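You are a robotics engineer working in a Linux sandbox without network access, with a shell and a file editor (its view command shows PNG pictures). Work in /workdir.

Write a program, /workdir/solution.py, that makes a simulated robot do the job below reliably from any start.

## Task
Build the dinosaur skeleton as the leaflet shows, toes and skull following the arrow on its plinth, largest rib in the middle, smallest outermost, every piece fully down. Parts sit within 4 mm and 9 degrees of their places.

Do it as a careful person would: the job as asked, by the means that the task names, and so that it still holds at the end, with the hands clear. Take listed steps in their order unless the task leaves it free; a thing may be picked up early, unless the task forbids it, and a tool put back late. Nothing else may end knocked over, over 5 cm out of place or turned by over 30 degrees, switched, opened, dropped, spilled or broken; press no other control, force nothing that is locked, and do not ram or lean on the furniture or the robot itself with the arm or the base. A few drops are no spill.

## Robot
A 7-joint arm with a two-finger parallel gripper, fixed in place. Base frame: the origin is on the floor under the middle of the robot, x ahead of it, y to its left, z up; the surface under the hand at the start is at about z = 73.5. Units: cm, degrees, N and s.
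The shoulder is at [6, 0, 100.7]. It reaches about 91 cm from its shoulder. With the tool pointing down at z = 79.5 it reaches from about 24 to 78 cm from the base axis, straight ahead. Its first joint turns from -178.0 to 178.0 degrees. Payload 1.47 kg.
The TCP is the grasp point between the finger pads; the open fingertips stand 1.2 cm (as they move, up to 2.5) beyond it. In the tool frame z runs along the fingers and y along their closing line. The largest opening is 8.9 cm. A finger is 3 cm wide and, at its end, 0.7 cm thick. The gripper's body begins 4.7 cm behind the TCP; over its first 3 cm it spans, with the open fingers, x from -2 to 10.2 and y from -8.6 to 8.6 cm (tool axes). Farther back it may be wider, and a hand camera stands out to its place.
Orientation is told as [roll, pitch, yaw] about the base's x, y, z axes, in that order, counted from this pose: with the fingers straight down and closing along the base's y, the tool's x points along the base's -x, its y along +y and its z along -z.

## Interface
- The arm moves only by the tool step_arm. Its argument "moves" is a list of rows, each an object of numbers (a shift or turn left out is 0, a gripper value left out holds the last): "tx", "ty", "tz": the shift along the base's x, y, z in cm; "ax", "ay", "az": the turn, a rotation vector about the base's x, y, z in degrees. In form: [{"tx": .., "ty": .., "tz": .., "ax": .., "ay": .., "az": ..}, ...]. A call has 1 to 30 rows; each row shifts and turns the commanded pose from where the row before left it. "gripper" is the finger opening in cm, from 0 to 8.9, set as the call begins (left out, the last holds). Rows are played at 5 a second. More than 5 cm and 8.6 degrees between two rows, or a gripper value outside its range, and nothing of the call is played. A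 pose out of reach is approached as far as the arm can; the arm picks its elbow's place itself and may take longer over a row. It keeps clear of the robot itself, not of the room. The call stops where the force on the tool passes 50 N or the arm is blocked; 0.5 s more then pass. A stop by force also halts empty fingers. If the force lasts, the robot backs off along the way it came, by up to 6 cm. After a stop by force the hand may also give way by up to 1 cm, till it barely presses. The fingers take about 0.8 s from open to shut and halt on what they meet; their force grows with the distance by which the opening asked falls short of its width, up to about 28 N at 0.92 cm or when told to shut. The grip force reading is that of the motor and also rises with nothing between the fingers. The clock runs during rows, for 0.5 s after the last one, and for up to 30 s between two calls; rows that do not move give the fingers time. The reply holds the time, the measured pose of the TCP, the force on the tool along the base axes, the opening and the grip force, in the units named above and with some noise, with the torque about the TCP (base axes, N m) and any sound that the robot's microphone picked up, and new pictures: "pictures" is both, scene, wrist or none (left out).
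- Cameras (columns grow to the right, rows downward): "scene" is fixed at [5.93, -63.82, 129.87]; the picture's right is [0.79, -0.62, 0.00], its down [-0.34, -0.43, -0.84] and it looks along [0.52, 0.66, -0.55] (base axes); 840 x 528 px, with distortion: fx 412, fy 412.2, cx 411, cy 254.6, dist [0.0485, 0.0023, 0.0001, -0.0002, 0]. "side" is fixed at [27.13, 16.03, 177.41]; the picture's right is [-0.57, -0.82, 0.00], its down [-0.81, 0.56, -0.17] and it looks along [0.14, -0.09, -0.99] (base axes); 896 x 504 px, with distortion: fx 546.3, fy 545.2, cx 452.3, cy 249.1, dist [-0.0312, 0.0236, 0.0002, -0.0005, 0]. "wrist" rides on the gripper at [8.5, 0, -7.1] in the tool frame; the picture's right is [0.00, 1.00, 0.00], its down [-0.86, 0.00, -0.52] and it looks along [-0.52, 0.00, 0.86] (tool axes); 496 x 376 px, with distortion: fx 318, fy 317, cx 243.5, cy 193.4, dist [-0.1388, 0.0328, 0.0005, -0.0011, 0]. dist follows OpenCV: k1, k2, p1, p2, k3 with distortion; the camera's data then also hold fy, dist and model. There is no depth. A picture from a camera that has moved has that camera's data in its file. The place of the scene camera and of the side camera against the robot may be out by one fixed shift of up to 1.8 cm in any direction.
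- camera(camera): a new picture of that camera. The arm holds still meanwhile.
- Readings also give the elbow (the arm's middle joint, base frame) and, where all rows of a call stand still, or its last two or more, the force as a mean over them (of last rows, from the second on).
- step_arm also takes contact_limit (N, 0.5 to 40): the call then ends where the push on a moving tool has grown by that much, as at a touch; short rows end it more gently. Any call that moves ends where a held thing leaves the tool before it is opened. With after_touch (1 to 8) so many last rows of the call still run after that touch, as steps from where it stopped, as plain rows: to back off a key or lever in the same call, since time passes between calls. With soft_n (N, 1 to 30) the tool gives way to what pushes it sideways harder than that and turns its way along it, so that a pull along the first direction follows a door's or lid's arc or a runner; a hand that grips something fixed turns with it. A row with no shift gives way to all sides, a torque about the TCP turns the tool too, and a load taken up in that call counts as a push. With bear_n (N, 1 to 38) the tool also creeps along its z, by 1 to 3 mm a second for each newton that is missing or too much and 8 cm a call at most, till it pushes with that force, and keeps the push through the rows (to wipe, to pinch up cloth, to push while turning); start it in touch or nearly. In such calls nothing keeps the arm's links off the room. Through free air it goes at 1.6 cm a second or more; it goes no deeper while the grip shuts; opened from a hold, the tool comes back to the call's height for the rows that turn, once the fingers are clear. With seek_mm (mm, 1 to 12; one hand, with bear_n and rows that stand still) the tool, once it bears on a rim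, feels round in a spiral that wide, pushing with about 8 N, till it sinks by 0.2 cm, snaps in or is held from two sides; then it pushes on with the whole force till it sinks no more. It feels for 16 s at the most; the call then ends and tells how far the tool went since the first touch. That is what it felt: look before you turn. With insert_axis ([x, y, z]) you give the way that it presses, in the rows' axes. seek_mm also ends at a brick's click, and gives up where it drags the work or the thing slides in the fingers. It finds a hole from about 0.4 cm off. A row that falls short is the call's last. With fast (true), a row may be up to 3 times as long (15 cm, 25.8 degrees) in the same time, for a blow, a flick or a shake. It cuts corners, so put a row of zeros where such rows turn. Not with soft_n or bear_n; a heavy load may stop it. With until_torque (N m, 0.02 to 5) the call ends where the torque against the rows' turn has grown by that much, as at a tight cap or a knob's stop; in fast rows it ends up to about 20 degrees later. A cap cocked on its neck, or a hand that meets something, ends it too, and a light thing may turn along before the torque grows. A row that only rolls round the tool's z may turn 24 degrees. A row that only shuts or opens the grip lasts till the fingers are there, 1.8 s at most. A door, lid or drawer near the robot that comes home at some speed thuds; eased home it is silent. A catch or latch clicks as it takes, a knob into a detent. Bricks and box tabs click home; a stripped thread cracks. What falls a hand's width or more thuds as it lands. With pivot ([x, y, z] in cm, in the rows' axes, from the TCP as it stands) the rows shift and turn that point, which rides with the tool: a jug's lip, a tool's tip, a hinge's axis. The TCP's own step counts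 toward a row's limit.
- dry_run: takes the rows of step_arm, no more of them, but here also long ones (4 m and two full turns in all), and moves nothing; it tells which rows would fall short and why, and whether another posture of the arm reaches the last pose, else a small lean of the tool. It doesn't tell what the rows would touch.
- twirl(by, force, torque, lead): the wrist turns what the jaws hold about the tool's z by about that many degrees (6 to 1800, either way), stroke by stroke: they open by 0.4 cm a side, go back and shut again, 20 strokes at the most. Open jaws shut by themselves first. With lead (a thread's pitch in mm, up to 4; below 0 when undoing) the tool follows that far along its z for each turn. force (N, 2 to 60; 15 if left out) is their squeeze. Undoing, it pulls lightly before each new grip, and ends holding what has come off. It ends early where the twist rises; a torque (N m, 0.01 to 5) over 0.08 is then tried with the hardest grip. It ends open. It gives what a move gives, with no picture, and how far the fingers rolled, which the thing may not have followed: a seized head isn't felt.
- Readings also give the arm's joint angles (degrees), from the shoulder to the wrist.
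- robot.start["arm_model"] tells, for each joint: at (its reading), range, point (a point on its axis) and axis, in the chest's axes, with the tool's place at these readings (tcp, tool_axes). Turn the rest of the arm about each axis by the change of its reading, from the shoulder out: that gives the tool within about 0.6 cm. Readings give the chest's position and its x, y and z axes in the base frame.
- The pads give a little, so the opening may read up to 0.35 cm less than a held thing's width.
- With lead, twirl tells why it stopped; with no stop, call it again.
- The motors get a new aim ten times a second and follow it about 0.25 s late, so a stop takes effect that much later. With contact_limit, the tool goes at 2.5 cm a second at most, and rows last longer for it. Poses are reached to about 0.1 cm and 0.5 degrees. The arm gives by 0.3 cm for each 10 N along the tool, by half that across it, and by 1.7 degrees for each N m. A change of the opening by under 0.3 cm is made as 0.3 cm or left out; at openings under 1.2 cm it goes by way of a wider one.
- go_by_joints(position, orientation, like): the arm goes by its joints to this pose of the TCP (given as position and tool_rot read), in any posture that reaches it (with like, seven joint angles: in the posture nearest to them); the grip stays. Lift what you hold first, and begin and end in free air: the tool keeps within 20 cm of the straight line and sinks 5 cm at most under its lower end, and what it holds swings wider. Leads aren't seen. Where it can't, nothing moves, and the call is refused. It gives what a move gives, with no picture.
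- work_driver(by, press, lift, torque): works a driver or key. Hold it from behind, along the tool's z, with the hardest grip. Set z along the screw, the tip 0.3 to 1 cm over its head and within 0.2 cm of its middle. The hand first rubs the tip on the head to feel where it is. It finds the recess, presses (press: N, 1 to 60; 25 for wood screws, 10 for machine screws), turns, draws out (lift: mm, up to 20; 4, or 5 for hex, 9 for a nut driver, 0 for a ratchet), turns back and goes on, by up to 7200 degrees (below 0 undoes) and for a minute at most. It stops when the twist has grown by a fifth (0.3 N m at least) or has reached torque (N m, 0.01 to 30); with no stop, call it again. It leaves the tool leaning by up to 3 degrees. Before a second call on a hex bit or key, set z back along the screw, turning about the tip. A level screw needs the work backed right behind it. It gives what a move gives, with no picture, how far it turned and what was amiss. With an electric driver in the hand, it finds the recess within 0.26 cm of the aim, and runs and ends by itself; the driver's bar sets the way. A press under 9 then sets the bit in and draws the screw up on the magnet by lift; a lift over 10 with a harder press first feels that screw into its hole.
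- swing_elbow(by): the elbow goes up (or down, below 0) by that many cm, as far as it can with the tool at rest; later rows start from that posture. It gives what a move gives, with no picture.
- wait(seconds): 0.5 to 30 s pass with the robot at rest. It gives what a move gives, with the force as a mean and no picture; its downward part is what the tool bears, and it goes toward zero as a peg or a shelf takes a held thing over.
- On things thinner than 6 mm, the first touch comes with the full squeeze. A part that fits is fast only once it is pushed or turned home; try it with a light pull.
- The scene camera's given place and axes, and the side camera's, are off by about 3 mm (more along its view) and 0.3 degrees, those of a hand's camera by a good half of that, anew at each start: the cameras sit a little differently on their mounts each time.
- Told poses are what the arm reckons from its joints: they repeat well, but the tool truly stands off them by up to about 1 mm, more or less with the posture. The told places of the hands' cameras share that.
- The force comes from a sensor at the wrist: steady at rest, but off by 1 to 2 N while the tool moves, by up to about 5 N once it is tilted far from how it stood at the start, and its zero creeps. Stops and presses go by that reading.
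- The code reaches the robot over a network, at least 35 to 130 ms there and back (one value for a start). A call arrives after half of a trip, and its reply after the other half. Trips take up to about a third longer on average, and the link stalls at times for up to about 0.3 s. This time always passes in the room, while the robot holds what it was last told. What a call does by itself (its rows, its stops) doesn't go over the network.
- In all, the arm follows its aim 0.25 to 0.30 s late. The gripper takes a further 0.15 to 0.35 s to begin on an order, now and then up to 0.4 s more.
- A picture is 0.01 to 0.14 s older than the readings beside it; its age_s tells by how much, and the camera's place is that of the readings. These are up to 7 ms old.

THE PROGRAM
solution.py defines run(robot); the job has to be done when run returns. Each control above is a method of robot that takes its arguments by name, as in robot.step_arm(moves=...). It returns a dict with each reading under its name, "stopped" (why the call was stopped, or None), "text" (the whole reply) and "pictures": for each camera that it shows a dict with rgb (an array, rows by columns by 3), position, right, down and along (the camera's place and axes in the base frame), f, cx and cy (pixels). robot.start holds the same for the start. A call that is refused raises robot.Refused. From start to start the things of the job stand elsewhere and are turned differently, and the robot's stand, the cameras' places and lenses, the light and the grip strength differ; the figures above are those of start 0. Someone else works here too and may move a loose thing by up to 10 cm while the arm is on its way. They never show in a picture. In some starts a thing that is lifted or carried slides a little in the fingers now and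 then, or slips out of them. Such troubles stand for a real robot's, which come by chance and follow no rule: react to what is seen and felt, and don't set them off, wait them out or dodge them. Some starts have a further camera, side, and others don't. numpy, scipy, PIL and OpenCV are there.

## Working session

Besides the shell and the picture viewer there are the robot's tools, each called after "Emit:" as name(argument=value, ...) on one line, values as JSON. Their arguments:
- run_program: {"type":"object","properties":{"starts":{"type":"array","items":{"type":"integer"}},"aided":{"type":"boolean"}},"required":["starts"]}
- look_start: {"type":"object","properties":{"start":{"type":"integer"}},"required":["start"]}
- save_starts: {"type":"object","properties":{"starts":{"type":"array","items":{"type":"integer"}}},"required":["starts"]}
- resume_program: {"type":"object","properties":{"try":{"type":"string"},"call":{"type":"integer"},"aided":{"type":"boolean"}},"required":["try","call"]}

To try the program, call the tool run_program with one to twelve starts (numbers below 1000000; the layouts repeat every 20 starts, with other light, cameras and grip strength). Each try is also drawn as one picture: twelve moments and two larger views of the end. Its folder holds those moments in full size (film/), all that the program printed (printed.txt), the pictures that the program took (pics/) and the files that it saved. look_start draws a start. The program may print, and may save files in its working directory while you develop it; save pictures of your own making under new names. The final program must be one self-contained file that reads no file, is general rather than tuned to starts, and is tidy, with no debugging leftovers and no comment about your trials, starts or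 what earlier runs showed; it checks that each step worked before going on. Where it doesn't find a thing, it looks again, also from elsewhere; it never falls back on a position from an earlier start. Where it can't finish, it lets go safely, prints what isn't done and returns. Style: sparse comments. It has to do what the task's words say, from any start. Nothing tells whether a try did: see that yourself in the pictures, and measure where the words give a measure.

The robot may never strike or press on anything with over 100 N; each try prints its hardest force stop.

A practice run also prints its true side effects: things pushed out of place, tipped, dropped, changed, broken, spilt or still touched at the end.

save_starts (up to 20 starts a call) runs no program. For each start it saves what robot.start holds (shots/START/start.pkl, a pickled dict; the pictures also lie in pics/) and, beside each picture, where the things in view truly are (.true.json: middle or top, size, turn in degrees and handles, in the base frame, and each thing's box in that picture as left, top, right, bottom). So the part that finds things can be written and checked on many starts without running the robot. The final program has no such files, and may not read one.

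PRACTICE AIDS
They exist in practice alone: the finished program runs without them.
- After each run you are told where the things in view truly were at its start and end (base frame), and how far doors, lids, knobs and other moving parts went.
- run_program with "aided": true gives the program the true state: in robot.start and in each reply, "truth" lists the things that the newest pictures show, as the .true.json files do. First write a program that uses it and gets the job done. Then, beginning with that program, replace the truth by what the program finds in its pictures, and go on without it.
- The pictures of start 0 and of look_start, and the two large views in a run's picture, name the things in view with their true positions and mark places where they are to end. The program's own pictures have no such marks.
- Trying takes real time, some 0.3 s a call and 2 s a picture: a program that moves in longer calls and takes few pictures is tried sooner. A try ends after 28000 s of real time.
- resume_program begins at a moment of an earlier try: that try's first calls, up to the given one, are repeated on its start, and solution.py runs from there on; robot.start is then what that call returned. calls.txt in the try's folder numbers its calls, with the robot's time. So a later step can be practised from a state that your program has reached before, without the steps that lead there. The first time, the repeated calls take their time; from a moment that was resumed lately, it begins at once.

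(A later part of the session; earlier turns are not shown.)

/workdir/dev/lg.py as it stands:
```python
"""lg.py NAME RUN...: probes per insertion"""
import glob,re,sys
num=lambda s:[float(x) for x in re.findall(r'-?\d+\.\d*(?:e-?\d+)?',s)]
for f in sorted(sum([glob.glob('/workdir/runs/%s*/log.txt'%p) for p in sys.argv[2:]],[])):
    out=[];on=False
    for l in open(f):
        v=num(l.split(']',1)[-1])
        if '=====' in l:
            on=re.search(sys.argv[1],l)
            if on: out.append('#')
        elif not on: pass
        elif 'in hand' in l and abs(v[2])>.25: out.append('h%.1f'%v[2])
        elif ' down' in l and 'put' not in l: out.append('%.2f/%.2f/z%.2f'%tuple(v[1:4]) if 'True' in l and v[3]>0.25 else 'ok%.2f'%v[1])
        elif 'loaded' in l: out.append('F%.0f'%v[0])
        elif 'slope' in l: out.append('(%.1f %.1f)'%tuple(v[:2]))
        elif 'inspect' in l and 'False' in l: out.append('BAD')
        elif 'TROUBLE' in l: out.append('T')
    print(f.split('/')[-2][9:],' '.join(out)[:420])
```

```bash
cd /workdir && python3 dev/lg.py "leg|bar|back|rib" 043
```

```text
522 # 0.01/-0.03/z0.90 F5 (1.8 -0.6) ok0.06 # T -0.09/0.03/z0.93 F4 (1.6 0.6) ok0.07 # -0.08/0.03/z0.98 F4 (0.6 -1.4) ok0.11 # -0.03/-0.01/z0.91 F5 (1.8 -0.3) ok0.07 # ok0.03 # ok0.03 # ok-0.07 # ok0.04 # ok-0.03 # ok-0.03 # ok-0.00 # T T T T T T ok-0.02
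523 # T ok-0.03 # -0.06/-0.06/z0.94 F1 (0.5 0.3) 0.05/0.12/z1.15 F2 (-0.3 -0.4) ok0.04 # -0.05/-0.03/z0.99 F4 (1.5 0.6) ok0.06 # ok0.02 # ok0.11 # 0.02/-0.03/z0.27 # ok0.04 # ok-0.04 # ok0.09 # ok0.01 # ok0.02 # T T h0.3 ok0.03
524 # ok0.02 # ok-0.01 # T ok0.01 # ok0.01 # T ok-0.15 # ok0.11 # ok0.05 # h-0.3 ok-0.06 # ok-0.05 # ok0.03 # ok-0.02 # ok0.01
527 # ok0.07 # T ok0.08 # ok0.11 # 0.02/0.05/z1.31 F2 (1.2 -0.7) ok0.13 # T ok0.02 # ok0.02 # T ok0.03 # h-0.4 ok-0.01 # ok0.07 # ok-0.04 # ok0.04 # h-0.3 ok0.04
528 # ok-0.05 # 0.01/-0.07/z0.90 F0 (-0.0 -0.2) 0.02/-0.08/z0.89 F5 (0.4 1.5) ok0.02 # -0.02/-0.08/z0.98 F3 (0.7 0.7) ok0.09 # ok0.00 # T ok-0.09 # ok0.05 # -0.02/-0.01/z0.49 BAD BAD BAD ok-0.02 # ok-0.03 # ok0.04 # ok-0.02 # ok0.04 # T T ok-0.00
529 # ok0.06 # ok-0.01 # 0.04/-0.08/z0.89 F2 (-0.6 0.6) -0.10/0.04/z0.82 F2 (2.2 -0.7) 0.04/-0.02/z0.89 F2 (-0.6 0.5) ok-0.07 # ok-0.01 # ok0.01 # T ok0.07 # T ok0.04 # ok0.01 # ok0.02 # ok-0.03 # ok-0.02 # ok0.02
530 # 0.04/0.02/z0.80 F4 (1.2 -1.3) 0.08/-0.01/z0.74 F4 (1.5 -0.6) ok0.22 # -0.02/0.01/z1.18 F4 (1.4 -0.7) ok0.19 # -0.07/-0.01/z0.87 F3 (1.3 -0.9) ok0.07 # 0.05/-0.03/z0.76 F3 (1.6 -0.8) 0.08/-0.01/z0.74 F-0 (0.2 0.1) -0.02/-0.02/z0.85 F3 (1.3 -0.6) ok0.09 # 0.13/0.04/z0.57 F3 (-0.1 -0.3) h-0.4 ok0.07 # ok0.03 # ok-0.06 # ok-0.03 # ok-0.04 # T T h-0.5 ok0.04 # ok0.01 # ok0.04
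531 # T -0.00/0.03/z0.77 F4 (-1.2 -0.5) ok-0.13 # T h-0.3 0.03/0.04/z0.68 F5 (-1.8 -0.2) ok-0.11 # h-0.4 0.02/0.06/z0.62 F5 (-2.0 -1.3) -0.08/-0.01/z0.54 F5 (-2.0 -0.8) ok-0.22 # 0.02/-0.03/z0.77 F6 (-2.0 -0.3) ok-0.06 # 0.10/-0.11/z0.27 # ok0.04 # ok0.03 # h0.3 ok-0.08 # ok-0.05 # ok-0.02 # h0.3 ok0.02 # h0.3 ok0.02
```

```bash
cd /workdir && python3 dev/build.py final && wc solution.py && grep -n "dbg\|pickle\|open(\|imwrite\|truth" solution.py; python3 -m pyflakes solution.py 2>&1 | head; python3 -c "import solution"; cat dev/build.py
```

```text
 1676 10129 85072 solution.py
python3.13: No module named pyflakes
"""build.py [final | test_main.py]: joins src/*.py to solution.py; lines starting with dbg( are dropped in the final build"""
import sys,glob,re
src=''.join(open(f).read() for f in sorted(glob.glob('/workdir/src/*.py')))
if sys.argv[1:]==['final']:
    src=''.join(l for l in src.splitlines(True) if not l.strip().startswith('dbg(')).rstrip()+'\n'
else:
    for f in sys.argv[1:]: src+='\n'+open(f).read()
    src+=open('/workdir/dev/hook.py').read()
compile(src,'solution.py','exec')
open('/workdir/solution.py','w').write(src)
```

```bash
cd /workdir && sed -n 1,520p solution.py
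```

```text
"""Builds the slot-together dinosaur skeleton on its plinth.

Lengths are in cm, angles in degrees, poses are 4 x 4 matrices. Every thing is modelled as
flat prisms, which are fitted to the wrist camera's pictures and used to plan clear paths.
"""
from collections import namedtuple
from contextlib import suppress
from functools import cache

import cv2
import numpy as np
from numpy.linalg import inv, norm
from scipy.spatial.transform import Rotation


class Trouble(Exception):
    """A step could not be done."""


# ---------------------------------------------------------------- geometry

def pose(x=0.0, y=0.0, z=0.0, yaw=0.0, pitch=0.0, roll=0.0):
    T = np.eye(4)
    T[:3, 3] = x, y, z
    if yaw or pitch or roll:
        T[:3, :3] = Rotation.from_euler('xyz', [roll, pitch, yaw], degrees=True).as_matrix()
    return T


def raised(T, height):
    return pose(z=height) @ T


def apply(T, points):
    return np.atleast_2d(points) @ np.swapaxes(T[..., :3, :3], -1, -2) + T[..., None, :3, 3]


def yaw_of(T):
    """The turn about the vertical that is left when the lean is taken out."""
    return np.degrees(np.arctan2(T[..., 1, 0] - T[..., 0, 1], T[..., 0, 0] + T[..., 1, 1]))


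def lean_of(T):
    return np.degrees(np.arccos(np.clip(T[..., 2, 2], -1, 1)))


def wrap(angle):
    return (angle + 180) % 360 - 180


def nudged(T, step):
    """T shifted by step[:3] and turned about its own origin by step[3:], in the base's axes."""
    step = np.asarray(step, float)
    out = np.broadcast_to(T, step.shape[:-1] + (4, 4)).copy()
    out[..., :3, :3] = Rotation.from_rotvec(step[..., 3:], degrees=True).as_matrix() @ T[..., :3, :3]
    out[..., :3, 3] += step[..., :3]
    return out


def step_between(A, B):
    turn = Rotation.from_matrix(B[:3, :3] @ A[:3, :3].T).as_rotvec(degrees=True)
    return np.r_[B[:3, 3] - A[:3, 3], turn]


def apart(A, B):
    step = step_between(A, B)
    return norm(step[:3]), norm(step[3:])


def line(A, B, stride, turn):
    """Poses from just after A up to B, at most stride and turn apart."""
    step = step_between(A, B)
    n = max(1, int(np.ceil(max(norm(step[:3]) / stride, norm(step[3:]) / turn))))
    return list(nudged(A, np.outer(np.arange(1, n + 1) / n, step)))


def unit(v):
    return v / np.maximum(norm(v, axis=-1, keepdims=True), 1e-9)


# ---------------------------------------------------------------- the kit

TABLE, MAT, GREEN, PAPER, WOOD, OTHER, HIDDEN = range(7)


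def spread(length):
    count = round(length / 0.35)
    return (np.arange(count) + 0.5) / max(count, 1)


class Prism:
    """An outline in the x-z plane, with a thickness along y."""
    CELL, RIM = 0.05, 2.0

    def __init__(self, outline, thickness=0.5, colour=WOOD, plain=True):
        outline = np.array(outline, float)
        if cv2.contourArea(outline.astype(np.float32), True) < 0:
            outline = outline[::-1]
        self.outline, self.half, self.colour, self.plain = outline, thickness / 2, colour, plain
        self.low, self.high = outline.min(0) - self.RIM, outline.max(0) + self.RIM
        inside = np.zeros(np.ceil((self.high - self.low) / self.CELL).astype(int)[::-1] + 1, np.uint8)
        cv2.fillPoly(inside, [np.round((outline - self.low) / self.CELL).astype(np.int32)], 1)
        self.field = self.CELL * (cv2.distanceTransform(1 - inside, cv2.DIST_L2, 5) + inside
                                  - cv2.distanceTransform(inside, cv2.DIST_L2, 5))
        self.middle = np.insert(np.argwhere(inside).mean(0)[::-1] * self.CELL + self.low, 1, 0)

        across = np.array([0.0, 1, 0])
        corners = np.insert(outline, 1, 0, axis=1)
        sides = np.roll(corners, -1, 0) - corners
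        outward = unit(np.cross(across, sides))
        rim, edges = [], []
        for corner, side, out, before in zip(corners, sides, outward, np.roll(outward, 1, 0)):
            for t in spread(norm(side)):
                rim.append((corner + t * side, out))
                edges += [(rim[-1][0] + s * self.half * across, unit(side), out, s * across) for s in (-1, 1)]
            if before @ side < 0:
                edges += [(corner + (t - 0.5) * thickness * across, across, out, before)
                          for t in spread(thickness + 0.4)]
        self.rings = np.array([corners + s * self.half * across for s in (-1, 1)])
        self.rim, self.rim_normals = np.swapaxes(rim, 0, 1)
        self.edges = np.swapaxes(edges, 0, 1)

    def distance(self, points):
        flat = points[..., ::2]
        near = np.clip(flat, self.low, self.high)
        cell = ((near - self.low) / self.CELL + 0.5).astype(int)
        a = self.field[cell[..., 1], cell[..., 0]] + norm(flat - near, axis=-1)
        b = abs(points[..., 1]) - self.half
        return np.hypot(np.maximum(a, 0), np.maximum(b, 0)) + np.minimum(np.maximum(a, b), 0)


def mirrored(half):
    return half + [(-x, z) for x, z in half[::-1]]


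def notch(x, mouth, floor):
    """A slot, as met when going anticlockwise round an outline."""
    w = 0.28 if mouth > floor else -0.28
    return [(x + w, mouth), (x + w, floor), (x - w, floor), (x - w, mouth)]


def block(length, width, bottom, top, colour=WOOD):
    return Prism(mirrored([(length / 2, bottom), (length / 2, top)]), width, colour, plain=colour in (GREEN, MAT))


def leg(front, back):
    return Prism(front + notch(0, 9, 8) + back + mirrored([(-0.79, 1.2), (-0.79, 0.15), (-0.64, 0)]))


def rib(w, length):
    half = [(0.28, 0), (0.28, -1), (0.72, -1), (w / 2, -0.4), (w - 1, -1), (w - 0.7, -2.15), (w - 0.7, -length),
            (w - 0.2, -length), (w, -2.15), (w - 0.3, -0.6), (0.62 * w, 0.8), (0.7, 1.4), (0.7, 3.2)]
    return Prism(np.add(mirrored(half), (0, length)))


SHAPES = {
    'thin leg': leg([(1.7, 1.2), (1.4, 1.8), (0.6, 2.2), (0.4, 4.4), (0.2, 5.4), (1.2, 7.2), (1.1, 9)],
                    [(-1.1, 9), (-1.3, 7.4), (-1.0, 5.6), (-1.2, 5.0), (-0.7, 4.2), (-1.1, 1.2)]),
    'thick leg': leg([(2.1, 1.2), (1.7, 1.9), (0.4, 2.4), (0.2, 4.0), (1.5, 5.8), (1.9, 7.6), (1.3, 9)],
                     [(-1.3, 9), (-2.0, 7.8), (-1.2, 6.2), (-0.4, 5.4), (-1.2, 4.0), (-1.2, 1.2)]),
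    'cross bar': Prism(mirrored([(1.4, 0.5), (2.2, 0)] + notch(3.4, 0, 1)
                                + [(4.6, 0), (4.7, 1.4), (4.2, 2.2), (1.6, 2.6), (0.28, 2.6), (0.28, 1.6)])),
    'backbone': Prism([(-5.2, -2.2), (5.2, -2.2), (6, -3.4)] + notch(7, -3.4, -2.4)
                      + [(8, -3.4), (10.8, -1.4), (13, 1.8), (14.5, 6), (14.1, 6), (14.1, 7.4), (12.9, 7.4),
                         (12.9, 6), (12.5, 6), (11.8, 3.4), (10.4, 1.2), (8.2, 0)]
                      + [point for x in (4.6, 2.3, 0, -2.3, -4.6) for point in notch(x, 0, -1)]
                      + [(-6, 0), (-9.2, -1.1)] + notch(-10, -1.1, -2) + [(-10.8, -1.1), (-12, -2.3)]
                      + notch(-12.8, -2.3, -3.2) + [(-13.6, -2.3), (-17.5, -4.8), (-17.2, -5.2), (-13.6, -4.3),
                                                    (-11.8, -4.2), (-9.2, -3.2), (-8, -3.4)]
                      + notch(-7, -3.4, -2.4) + [(-6, -3.4)]),
    'large rib': rib(4.1, 5.6),
    'medium rib': rib(3.4, 4.5),
    'small rib': rib(2.7, 3.4),
    'tail bone': Prism(mirrored([(0.28, 0.9), (0.28, 0), (1.3, 0), (1.3, 0.7), (1.7, 1.6), (0.7, 2.1), (0.6, 3.6)])),
    'skull': Prism([(-1.3, 0), (3.25, 0), (3.7, 0.4), (3.5, 1.2), (1.9, 1.55), (0.7, 2.6), (-0.7, 2.5), (-1.5, 1.2)], 1.5),
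}


class Thing:
    """A rigid thing made of prisms; it goes along with whatever it rests on."""

    def __init__(self, name, solids):
        self.name, self.solids = name, solids
        self.base, self.local = None, None

    @property
    def pose(self):
        return self.local if self.base is None else self.base.pose @ self.local

    @property
    def known(self):
        return self.local is not None and (self.base is None or self.base.known)

    def put(self, T, base=None):
        self.base, self.local = base, T if base is None else inv(base.pose) @ T

    def placed_solids(self):
        T = self.pose
        return [(prism, T @ local) for prism, local in self.solids]


class Seat:
    """Where a piece sits when fully down, and how deep the joint is."""

    def __init__(self, base, local, depth):
        self.base, self.local, self.depth = base, local, depth

    @property
    def pose(self):
        return self.base.pose @ self.local


class Piece(Thing):
    def __init__(self, name, socket, seat, hold):
        super().__init__(name, [(SHAPES[name], pose())])
        self.shape, self.socket, self.seat = SHAPES[name], socket, seat
        self.base, self.local = socket.base, socket.local
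        self.hold, self.supports = pose(hold[0], 0, hold[1]), []
        self.overhangs = name in ('tail bone', 'skull')
        self.push = 3 if self.overhangs or name.endswith('leg') else 5
        self.done, self.last_seen = False, None
        self.turns = [pose(), pose(yaw=180)] if name.split()[-1] in ('bar', 'rib', 'bone') else [pose()]

    @property
    def middle(self):
        return apply(self.pose, self.shape.middle)[0]

    @property
    def aim(self):
        return min((self.seat.pose @ turn for turn in self.turns), key=lambda T: apart(T, self.pose)[1])

    def within(self, distance, turn):
        """Whether it is that near its place on the model."""
        shift = self.middle - apply(self.aim, self.shape.middle)[0]
        return norm(shift) < distance and apart(self.aim, self.pose)[1] < turn

    @property
    def seated(self):
        return self.within(0.33, 2.5 if self.name == 'backbone' else 8)

    @property
    def supported(self):
        return all(support.done for support in self.supports)

    @property
    def overlap(self):
        """How far it can slide down in the fingers that hold it."""
        return min(apply(self.local, self.shape.rim)[:, 2].max(), 4.5)

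    def lose(self):
        self.last_seen = self.pose if self.known else self.last_seen
        self.put(None)

    def balls(self, T):
        return np.c_[apply(T, self.shape.rim - 0.25 * self.shape.rim_normals), np.full(len(self.shape.rim), 0.25)]


def make_kit():
    """The plinth, the two racks, the leaflet, and the pieces in the leaflet's order."""
    plinth = Thing('plinth', [(block(21, 13, 0.22, 2, GREEN), pose()), (block(10, 1.8, 1.98, 2, PAPER), pose(y=5.3))])
    legs = Thing('leg rack', [(block(30, 16, 0.3, 0.7, MAT), pose())])
    ribs = Thing('rib rack', [(block(30, 19, 0.3, 0.7, MAT), pose())])
    leaflet = Thing('leaflet', [(Prism([(-0.7, 0), (15, 0), (14.4, 27)], 44, OTHER, plain=False), pose())])
    post = Prism(mirrored([(1.5, -5.8), (1.5, -1.4), (0.28, -1.4), (0.28, -2.4)]))
    pieces = []
    # name, rack, place there, socket length and depth, place on the plinth, joint depth, fingertips on the piece
    for name, rack, start, (length, depth), end, joint, hold in [
        ('thin leg', legs, (-10.5, -4.05, 0.8, 90), (2.25, 1.2), (7, 3.4, 0.8), 1.2, (0, 4.6)),
        ('thin leg', legs, (-3.5, -4.05, 0.8, 90), (2.25, 1.2), (7, -3.4, 0.8), 1.2, (0, 4.6)),
        ('thick leg', legs, (3.5, -4.05, 0.8, 90), (2.25, 1.2), (-7, 3.4, 0.8), 1.2, (0, 4.6)),
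        ('thick leg', legs, (10.5, -4.05, 0.8, 90), (2.25, 1.2), (-7, -3.4, 0.8), 1.2, (0, 4.6)),
        ('cross bar', ribs, (9.8, 7, 0.8), (9.85, 0.8), (7, 0, 7.8, 90), 2, (0, 1.05)),
        ('cross bar', ribs, (9.8, 0, 0.8), (9.85, 0.8), (-7, 0, 7.8, 90), 2, (0, 1.05)),
        ('backbone', legs, (1.3, 4.5, 6.6), (0, 2), (0, 0, 11.8), 2, (0.8, -3.6)),
        ('large rib', ribs, (0, 0, 0.8), (8.7, 0.6), (0, 0, 5.2, 90), 2, (0, 6.2)),
        ('medium rib', ribs, (0, 7, 0.8), (7.3, 0.6), (2.3, 0, 6.3, 90), 2, (0, 5.1)),
        ('medium rib', ribs, (-10, -7, 0.8), (7.3, 0.6), (-2.3, 0, 6.3, 90), 2, (0, 5.1)),
        ('small rib', ribs, (-10, 7, 0.8), (5.8, 1.2), (4.6, 0, 7.4, 90), 2, (0, 4.0)),
        ('small rib', ribs, (-10, 0, 0.8), (5.8, 1.2), (-4.6, 0, 7.4, 90), 2, (0, 4.0)),
        ('tail bone', ribs, (-2.5, -7, 0.8), (3.3, 0.8), (-12.8, 0, 7.7, 90), 1.8, (0, 1.7)),
        ('tail bone', ribs, (4, -7, 0.8), (3.3, 0.8), (-10, 0, 8.9, 90), 1.8, (0, 1.7)),
        ('skull', ribs, (11, -7.5, 2.23, 90, 4), (0, 1.4), (13.5, 0, 17.92), 1.4, (0.6, -0.5)),
    ]:
        if name == 'backbone':
            rack.solids += [(post, pose(*start) @ pose(x, yaw=90)) for x in (-7, 7)]
        elif name == 'skull':
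            rack.solids.append((block(1.2, 0.5, -1.43, depth), pose(*start[:4])))
        else:
            rack.solids.append((block(length, 1.16, 0, depth), pose(*start)))
        pieces.append(Piece(name, Seat(rack, pose(*start), depth), Seat(plinth, pose(*end), joint), hold))
    for piece, supports in zip(pieces[4:], [pieces[0:2], pieces[2:4], pieces[4:6]] + 8 * [pieces[6:7]]):
        piece.supports = supports
    return plinth, [legs, ribs], leaflet, pieces


def finger_rise(opening):
    return np.interp(opening, [2, 4, 6, 7.5, 8.9], [0, 0.1, 0.4, 0.75, 1.25])


def finger_boxes(opening):
    """Lowest and highest corners, in the hand frame, of boxes round the fingers and their links."""
    y, z = opening / 2, finger_rise(opening)
    outer = min(y + 5, 8.6)
    one = np.array([[(-1.6, y, z), (1.6, y + 0.7, z + 1.5)],
                    [(-1.6, y, z + 1.0), (1.6, y + 1.3, z + 4.2)],
                    [(-1.6, y, z + 3.6), (1.6, y + 1.9, z + 5.6)],
                    [(-1.5, y + 0.8, z + 4.7), (1.5, y + 3.2, z + 7.2)],
                    [(-1.5, outer - 3, z + 6), (1.5, outer, z + 9.5)]])
    return np.concatenate([one, np.sort(one * [1, -1, 1], axis=1)])


PALM_BOXES = np.array([[(-2.9, -5.3, 7), (2.9, 5.3, 13)], [(-4, -5.3, 9), (4, 5.3, 26)],
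                       [(2.4, -1.8, 10.2), (6, 1.8, 14.8)], [(-10.8, -2.3, 8.6), (-6.6, 2.3, 13)],
                       [(-9, -2, 11.5), (-3, 2, 17)], [(-11, -11, 19), (11, 11, 41)]])


@cache
def hand_balls(opening):
    """Centres and radii of balls that fill the fingers, the palm, the camera and the wrist."""
    balls = []
    for low, high in np.concatenate([finger_boxes(opening), PALM_BOXES]):
        r = (high - low).min() / 2
        axes = [np.linspace(a + r, b - r, 1 + int(np.ceil((b - a - 2.01 * r) / (1.2 * r)))) for a, b in zip(low, high)]
        balls.append(np.stack(np.meshgrid(*axes, [r]), -1).reshape(-1, 4))
    return np.concatenate(balls)


# ---------------------------------------------------------------- pictures

def sample(image, pixels, outside=0, blend=cv2.INTER_LINEAR):
    grid = np.float32(pixels).reshape(len(pixels), -1, 2)
    return cv2.remap(image, grid, None, blend, borderValue=outside).reshape(pixels.shape[:-1])


def flattened(points):
    return points[..., :2] / np.maximum(points[..., 2:], 0.3)


def distance_to(mask):
    return np.minimum(cv2.distanceTransform(np.uint8(~mask), cv2.DIST_L2, 5), 999)


def fixed_point(polygon):
    return np.round(np.clip(polygon, -2e4, 2e4) * 8).astype(np.int32)


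def fill(image, polygon, value):
    cv2.fillPoly(image, [fixed_point(polygon)], value, shift=3)


def clipped(polygon, depth):
    """The part of a polygon where depth is positive."""
    kept = []
    for p, q, a, b in zip(np.roll(polygon, 1, 0), polygon, np.roll(depth, 1), depth):
        if (a > 0) != (b > 0):
            kept.append(p + (q - p) * a / (a - b))
        if b > 0:
            kept.append(q)
    return np.array(kept)


class View:
    """An undistorted wrist picture; mount is the shared correction of the camera's place."""
    PAD = 20

    def __init__(self, picture, hand, opening, mount):
        axes = Rotation.from_matrix(np.transpose([picture[k] for k in ('right', 'down', 'along')]))
        self.told = pose(*picture['position'])
        self.told[:3, :3] = axes.as_matrix()
        self.hand, self.opening, self.mount = hand, opening, mount
        self.focal = np.array([picture['f'], picture.get('fy', picture['f'])])
        self.centre = np.array([picture['cx'], picture['cy']]) + self.PAD
        lens, ideal = (np.array([[self.focal[0], 0, c[0]], [0, self.focal[1], c[1]], [0, 0, 1]])
                       for c in (self.centre - self.PAD, self.centre))
        raw = np.float32(picture['rgb'])
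        height, width = raw.shape[:2]
        u, v = cv2.initUndistortRectifyMap(lens, np.array(picture.get('dist', [0] * 5), float), None, ideal,
                                           (width + 2 * self.PAD, height + 2 * self.PAD), cv2.CV_32FC1)
        self.rgb = cv2.remap(cv2.GaussianBlur(raw, (0, 0), 0.6), u, v, cv2.INTER_LINEAR, borderMode=cv2.BORDER_REPLICATE)
        red, green, blue = cv2.split(np.log(self.rgb + 4))
        self.warmth, self.greenness, self.light = red - blue, green - red, (red + green + blue) / 3
        self.blocked = np.uint8((u < 1) | (v < 1) | (u > width - 2) | (v > height - 2))
        for box in finger_boxes(opening) + [[-0.2], [0.2]]:
            corners = self.project(apply(hand, np.stack(np.meshgrid(*box.T), -1).reshape(-1, 3)))
            fill(self.blocked, cv2.convexHull(np.float32(corners)), 1)

    @property
    def camera(self):
        return self.told @ self.mount

    def project(self, points, camera=None):
        camera = self.camera if camera is None else camera
        return flattened((points - camera[:3, 3]) @ camera[:3, :3]) * self.focal + self.centre

    def rays(self, pixels):
        return unit(np.c_[(pixels - self.centre) / self.focal, np.ones(len(pixels))] @ self.camera[:3, :3].T)

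    def colours(self, table):
        """The colour that each pixel has, judged against the table's."""
        w, g, light = (cv2.GaussianBlur(channel, (0, 0), 0.8) - level
                       for channel, level in zip((self.warmth, self.greenness, self.light), table))
        return np.uint8(np.select(
            [self.blocked > 0, (light < -2) | (abs(w) > 0.8), (g > 0.17) & (w > -0.27), (w > 0.13) & (g < 0.05),
             (abs(w + 0.47) < 0.15) & (g > 0.1), (w > -0.085) & (g < 0.05), (w > -0.32) & (light > -0.2)],
            [HIDDEN, OTHER, GREEN, WOOD, MAT, TABLE, PAPER], OTHER))

    def faces(self, prism, T):
        camera, rings = self.camera, apply(T, prism.rings)
        walls = np.concatenate([rings, np.roll(rings, 1, 1)[::-1]]).swapaxes(0, 1)
        for polygon in [*rings, *walls]:
            depth = (polygon - camera[:3, 3]) @ camera[:3, 2] - 1
            if depth.max() > 0:
                yield self.project(polygon if depth.min() > 0 else clipped(polygon, depth), camera)

    def draw(self, solids):
        """The colour that each pixel should have."""
        image = np.zeros(self.blocked.shape, np.uint8)
        for prism, T in sorted((s for s in solids if s[0].colour != OTHER), key=lambda s: s[0].colour):
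            for polygon in self.faces(prism, T):
                fill(image, polygon, prism.colour)
        image[self.blocked > 0] = HIDDEN
        return image

    def match(self, prism, T, drawing, reach):
        """Points of the prism's visible outline, their normals in the picture, and the edges found there."""
        points, along, first, second = prism.edges
        sight = apply(inv(T), self.camera[:3, 3]) - points
        keep = ((sight * first).sum(1) > 0) != ((sight * second).sum(1) > 0)
        points, along, outward = points[keep], along[keep], (first + second)[keep]
        pixels = self.project(apply(T, points))
        normals = unit(self.project(apply(T, points + 0.01 * along)) - pixels)[:, ::-1] * [1, -1]
        normals *= np.sign(((self.project(apply(T, points + 0.01 * outward)) - pixels) * normals).sum(1))[:, None]
        around = sample(drawing, pixels[:, None] + normals[:, None] * [[-2], [2], [4]], HIDDEN, cv2.INTER_NEAREST)
        keep = (around[:, 0] == prism.colour) & (around[:, 1:].max(1) < prism.colour)
        if not keep.any():
            return np.zeros((0, 8))
        points, pixels, normals = points[keep], pixels[keep], normals[keep]
        shift, weight = self.edges(pixels, normals, prism.colour, reach)
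        return np.c_[apply(T, points), normals, pixels + normals * shift[:, None], weight]

    def edges(self, pixels, normals, colour, reach):
        """How far along each normal that colour ends, and how plainly."""
        steps = np.arange(-reach - 3.5, reach + 3.6, 0.5)
        track = pixels[:, None] + normals[:, None] * steps[:, None]
        hue = sample({GREEN: self.greenness, PAPER: self.light}.get(colour, self.warmth), track)
        hue *= -1 if colour == MAT else 1
        fall = (hue[:, :-6] + hue[:, 1:-5] - hue[:, 5:-1] - hue[:, 6:]) / 2
        covered = sample(self.blocked, track, 1, cv2.INTER_NEAREST)
        fall[(fall < 0) | (covered[:, :-6] + covered[:, 6:] > 0)] = 0
        steps = steps[3:-3]
        peaks = (fall >= np.maximum(np.roll(fall, 1, 1), np.roll(fall, -1, 1))) & (abs(steps) <= reach)
        merit = np.minimum(fall, 0.3 + 0.2 * fall) * peaks / (1 + (steps / reach) ** 2)
        # Blur carries a bright side's hue into a dark one; weighting by brightness undoes that.
        light = sample(self.light, track)
        mass = (fall * np.exp(light[:, 1:-5] + light[:, 5:-1] - 8)) ** 3 + 1e-12
        mass *= np.clip(3 - abs(steps - steps[merit.argmax(1), None]), 0, 1)
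        return mass @ steps / mass.sum(1), np.clip((merit.max(1) - 0.06) / 0.12, 0, 1)


def table_colour(views):
    """Warmth, greenness and light of the table: the hue that has the mats' and the plinth's hues beside it."""
    pixels = np.concatenate([np.dstack([v.warmth, v.greenness, v.light])[v.blocked == 0][::5] for v in views])
    bins = np.arange(-1.2, 1.2, 0.02)
    counts = np.histogram2d(pixels[:, 0], pixels[:, 1], (bins, bins))[0]
    wide = cv2.GaussianBlur(counts, (0, 0), 2)
    support = counts * (np.roll(wide, (22, -9), (0, 1)) + 1) * (np.roll(wide, (4, -16), (0, 1)) + 1)
    hue = bins[list(np.unravel_index(support.argmax(), support.shape))] + 0.01
    return np.median(pixels[(abs(pixels[:, :2] - hue) < (0.08, 0.04)).all(1)], axis=0)


class Plan:
    """The table as seen from straight above, in 1 cm cells round the robot."""
    HALF = 110

    def __init__(self, views, table, height):
        span = np.arange(-self.HALF, self.HALF + 1.0)
        self.points = np.stack(np.meshgrid(span, span, [height]), -1)[:, :, 0]
        self.colours = np.full(self.points.shape[:2], HIDDEN, np.uint8)
        nearest = np.full(self.colours.shape, np.inf)
        for view in views:
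            seen = sample(view.colours(table), view.project(self.points), HIDDEN, cv2.INTER_NEAREST)
            away = norm(self.points - view.camera[:3, 3], axis=2)
            better = (seen != HIDDEN) & (away < nearest)
            self.colours[better], nearest[better] = seen[better], away[better]

    def places(self, colour, length, width, count=3):
        """Likely poses of a rectangle of that colour on the table, each both ways round."""
        own = np.float32(self.colours == colour) + np.float32(0.6) * (self.colours == WOOD) - (self.colours == TABLE)
        x, y = np.meshgrid(*[np.arange(-30, 31)] * 2)
        yaws, scores = np.arange(0, 180, 3), []
        for yaw in np.radians(yaws):
            out = np.maximum(abs(x * np.cos(yaw) + y * np.sin(yaw)) - length / 2,
                             abs(y * np.cos(yaw) - x * np.sin(yaw)) - width / 2)
            scores.append(cv2.filter2D(own, -1, np.clip(-2 * out, -1, 1) * (out < 2) / (length * width)))
        scores, found = np.array(scores), []
        while len(found) < 2 * count and scores.max() > 0.45:
            k, row, column = np.unravel_index(scores.argmax(), scores.shape)
            found += [pose(*self.points[row, column], yaws[k] + flip) for flip in (0, 180)]
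            scores[:, norm(self.points - self.points[row, column], axis=2) < 15] = 0
        return found


def place_leaflet(views, table, frame, rng):
    """The pose of the leaflet's foot, somewhere ahead in this frame, at which its rim parts paper from the rest."""
    across, up = np.meshgrid(np.arange(-24.5, 25), np.arange(-3.5, 14))
    inside = np.minimum(21.2 - abs(across), up)
    points = np.stack([0.485 * up, across, 0.875 * up], -1)[inside < 4]
    papers = [np.float32(view.colours(table) == PAPER) for view in views]
    guesses = rng.uniform((8, -25, -35), (40, 25, 35), (1500, 3))
    for step in (3, 2, 1, 0.5, 0.3, 0):
        poses = frame @ nudged(np.eye(4), np.insert(guesses, [2, 2, 2], 0, axis=1))
        scores = sum(sample(paper, view.project(apply(poses, points))) @ np.sign(inside[inside < 4])
                     for view, paper in zip(views, papers))
        guesses = np.repeat(guesses[np.argsort(-scores)[:10]], 30, 0) + rng.normal(0, step, (300, 3))
    return poses[scores.argmax()] if scores.max() > len(points) / 8 else None


def fit(views, thing, things, slack, reaches=(12, 6, 3, 3), mount_slack=(0, 0), riders=(), unseen=0.0):
    """Moves thing, with its riders, onto the edges seen. slack is how far it may shift along and turn
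    about its own axes. Returns the share of the outline that was found, for its worst colour."""
```

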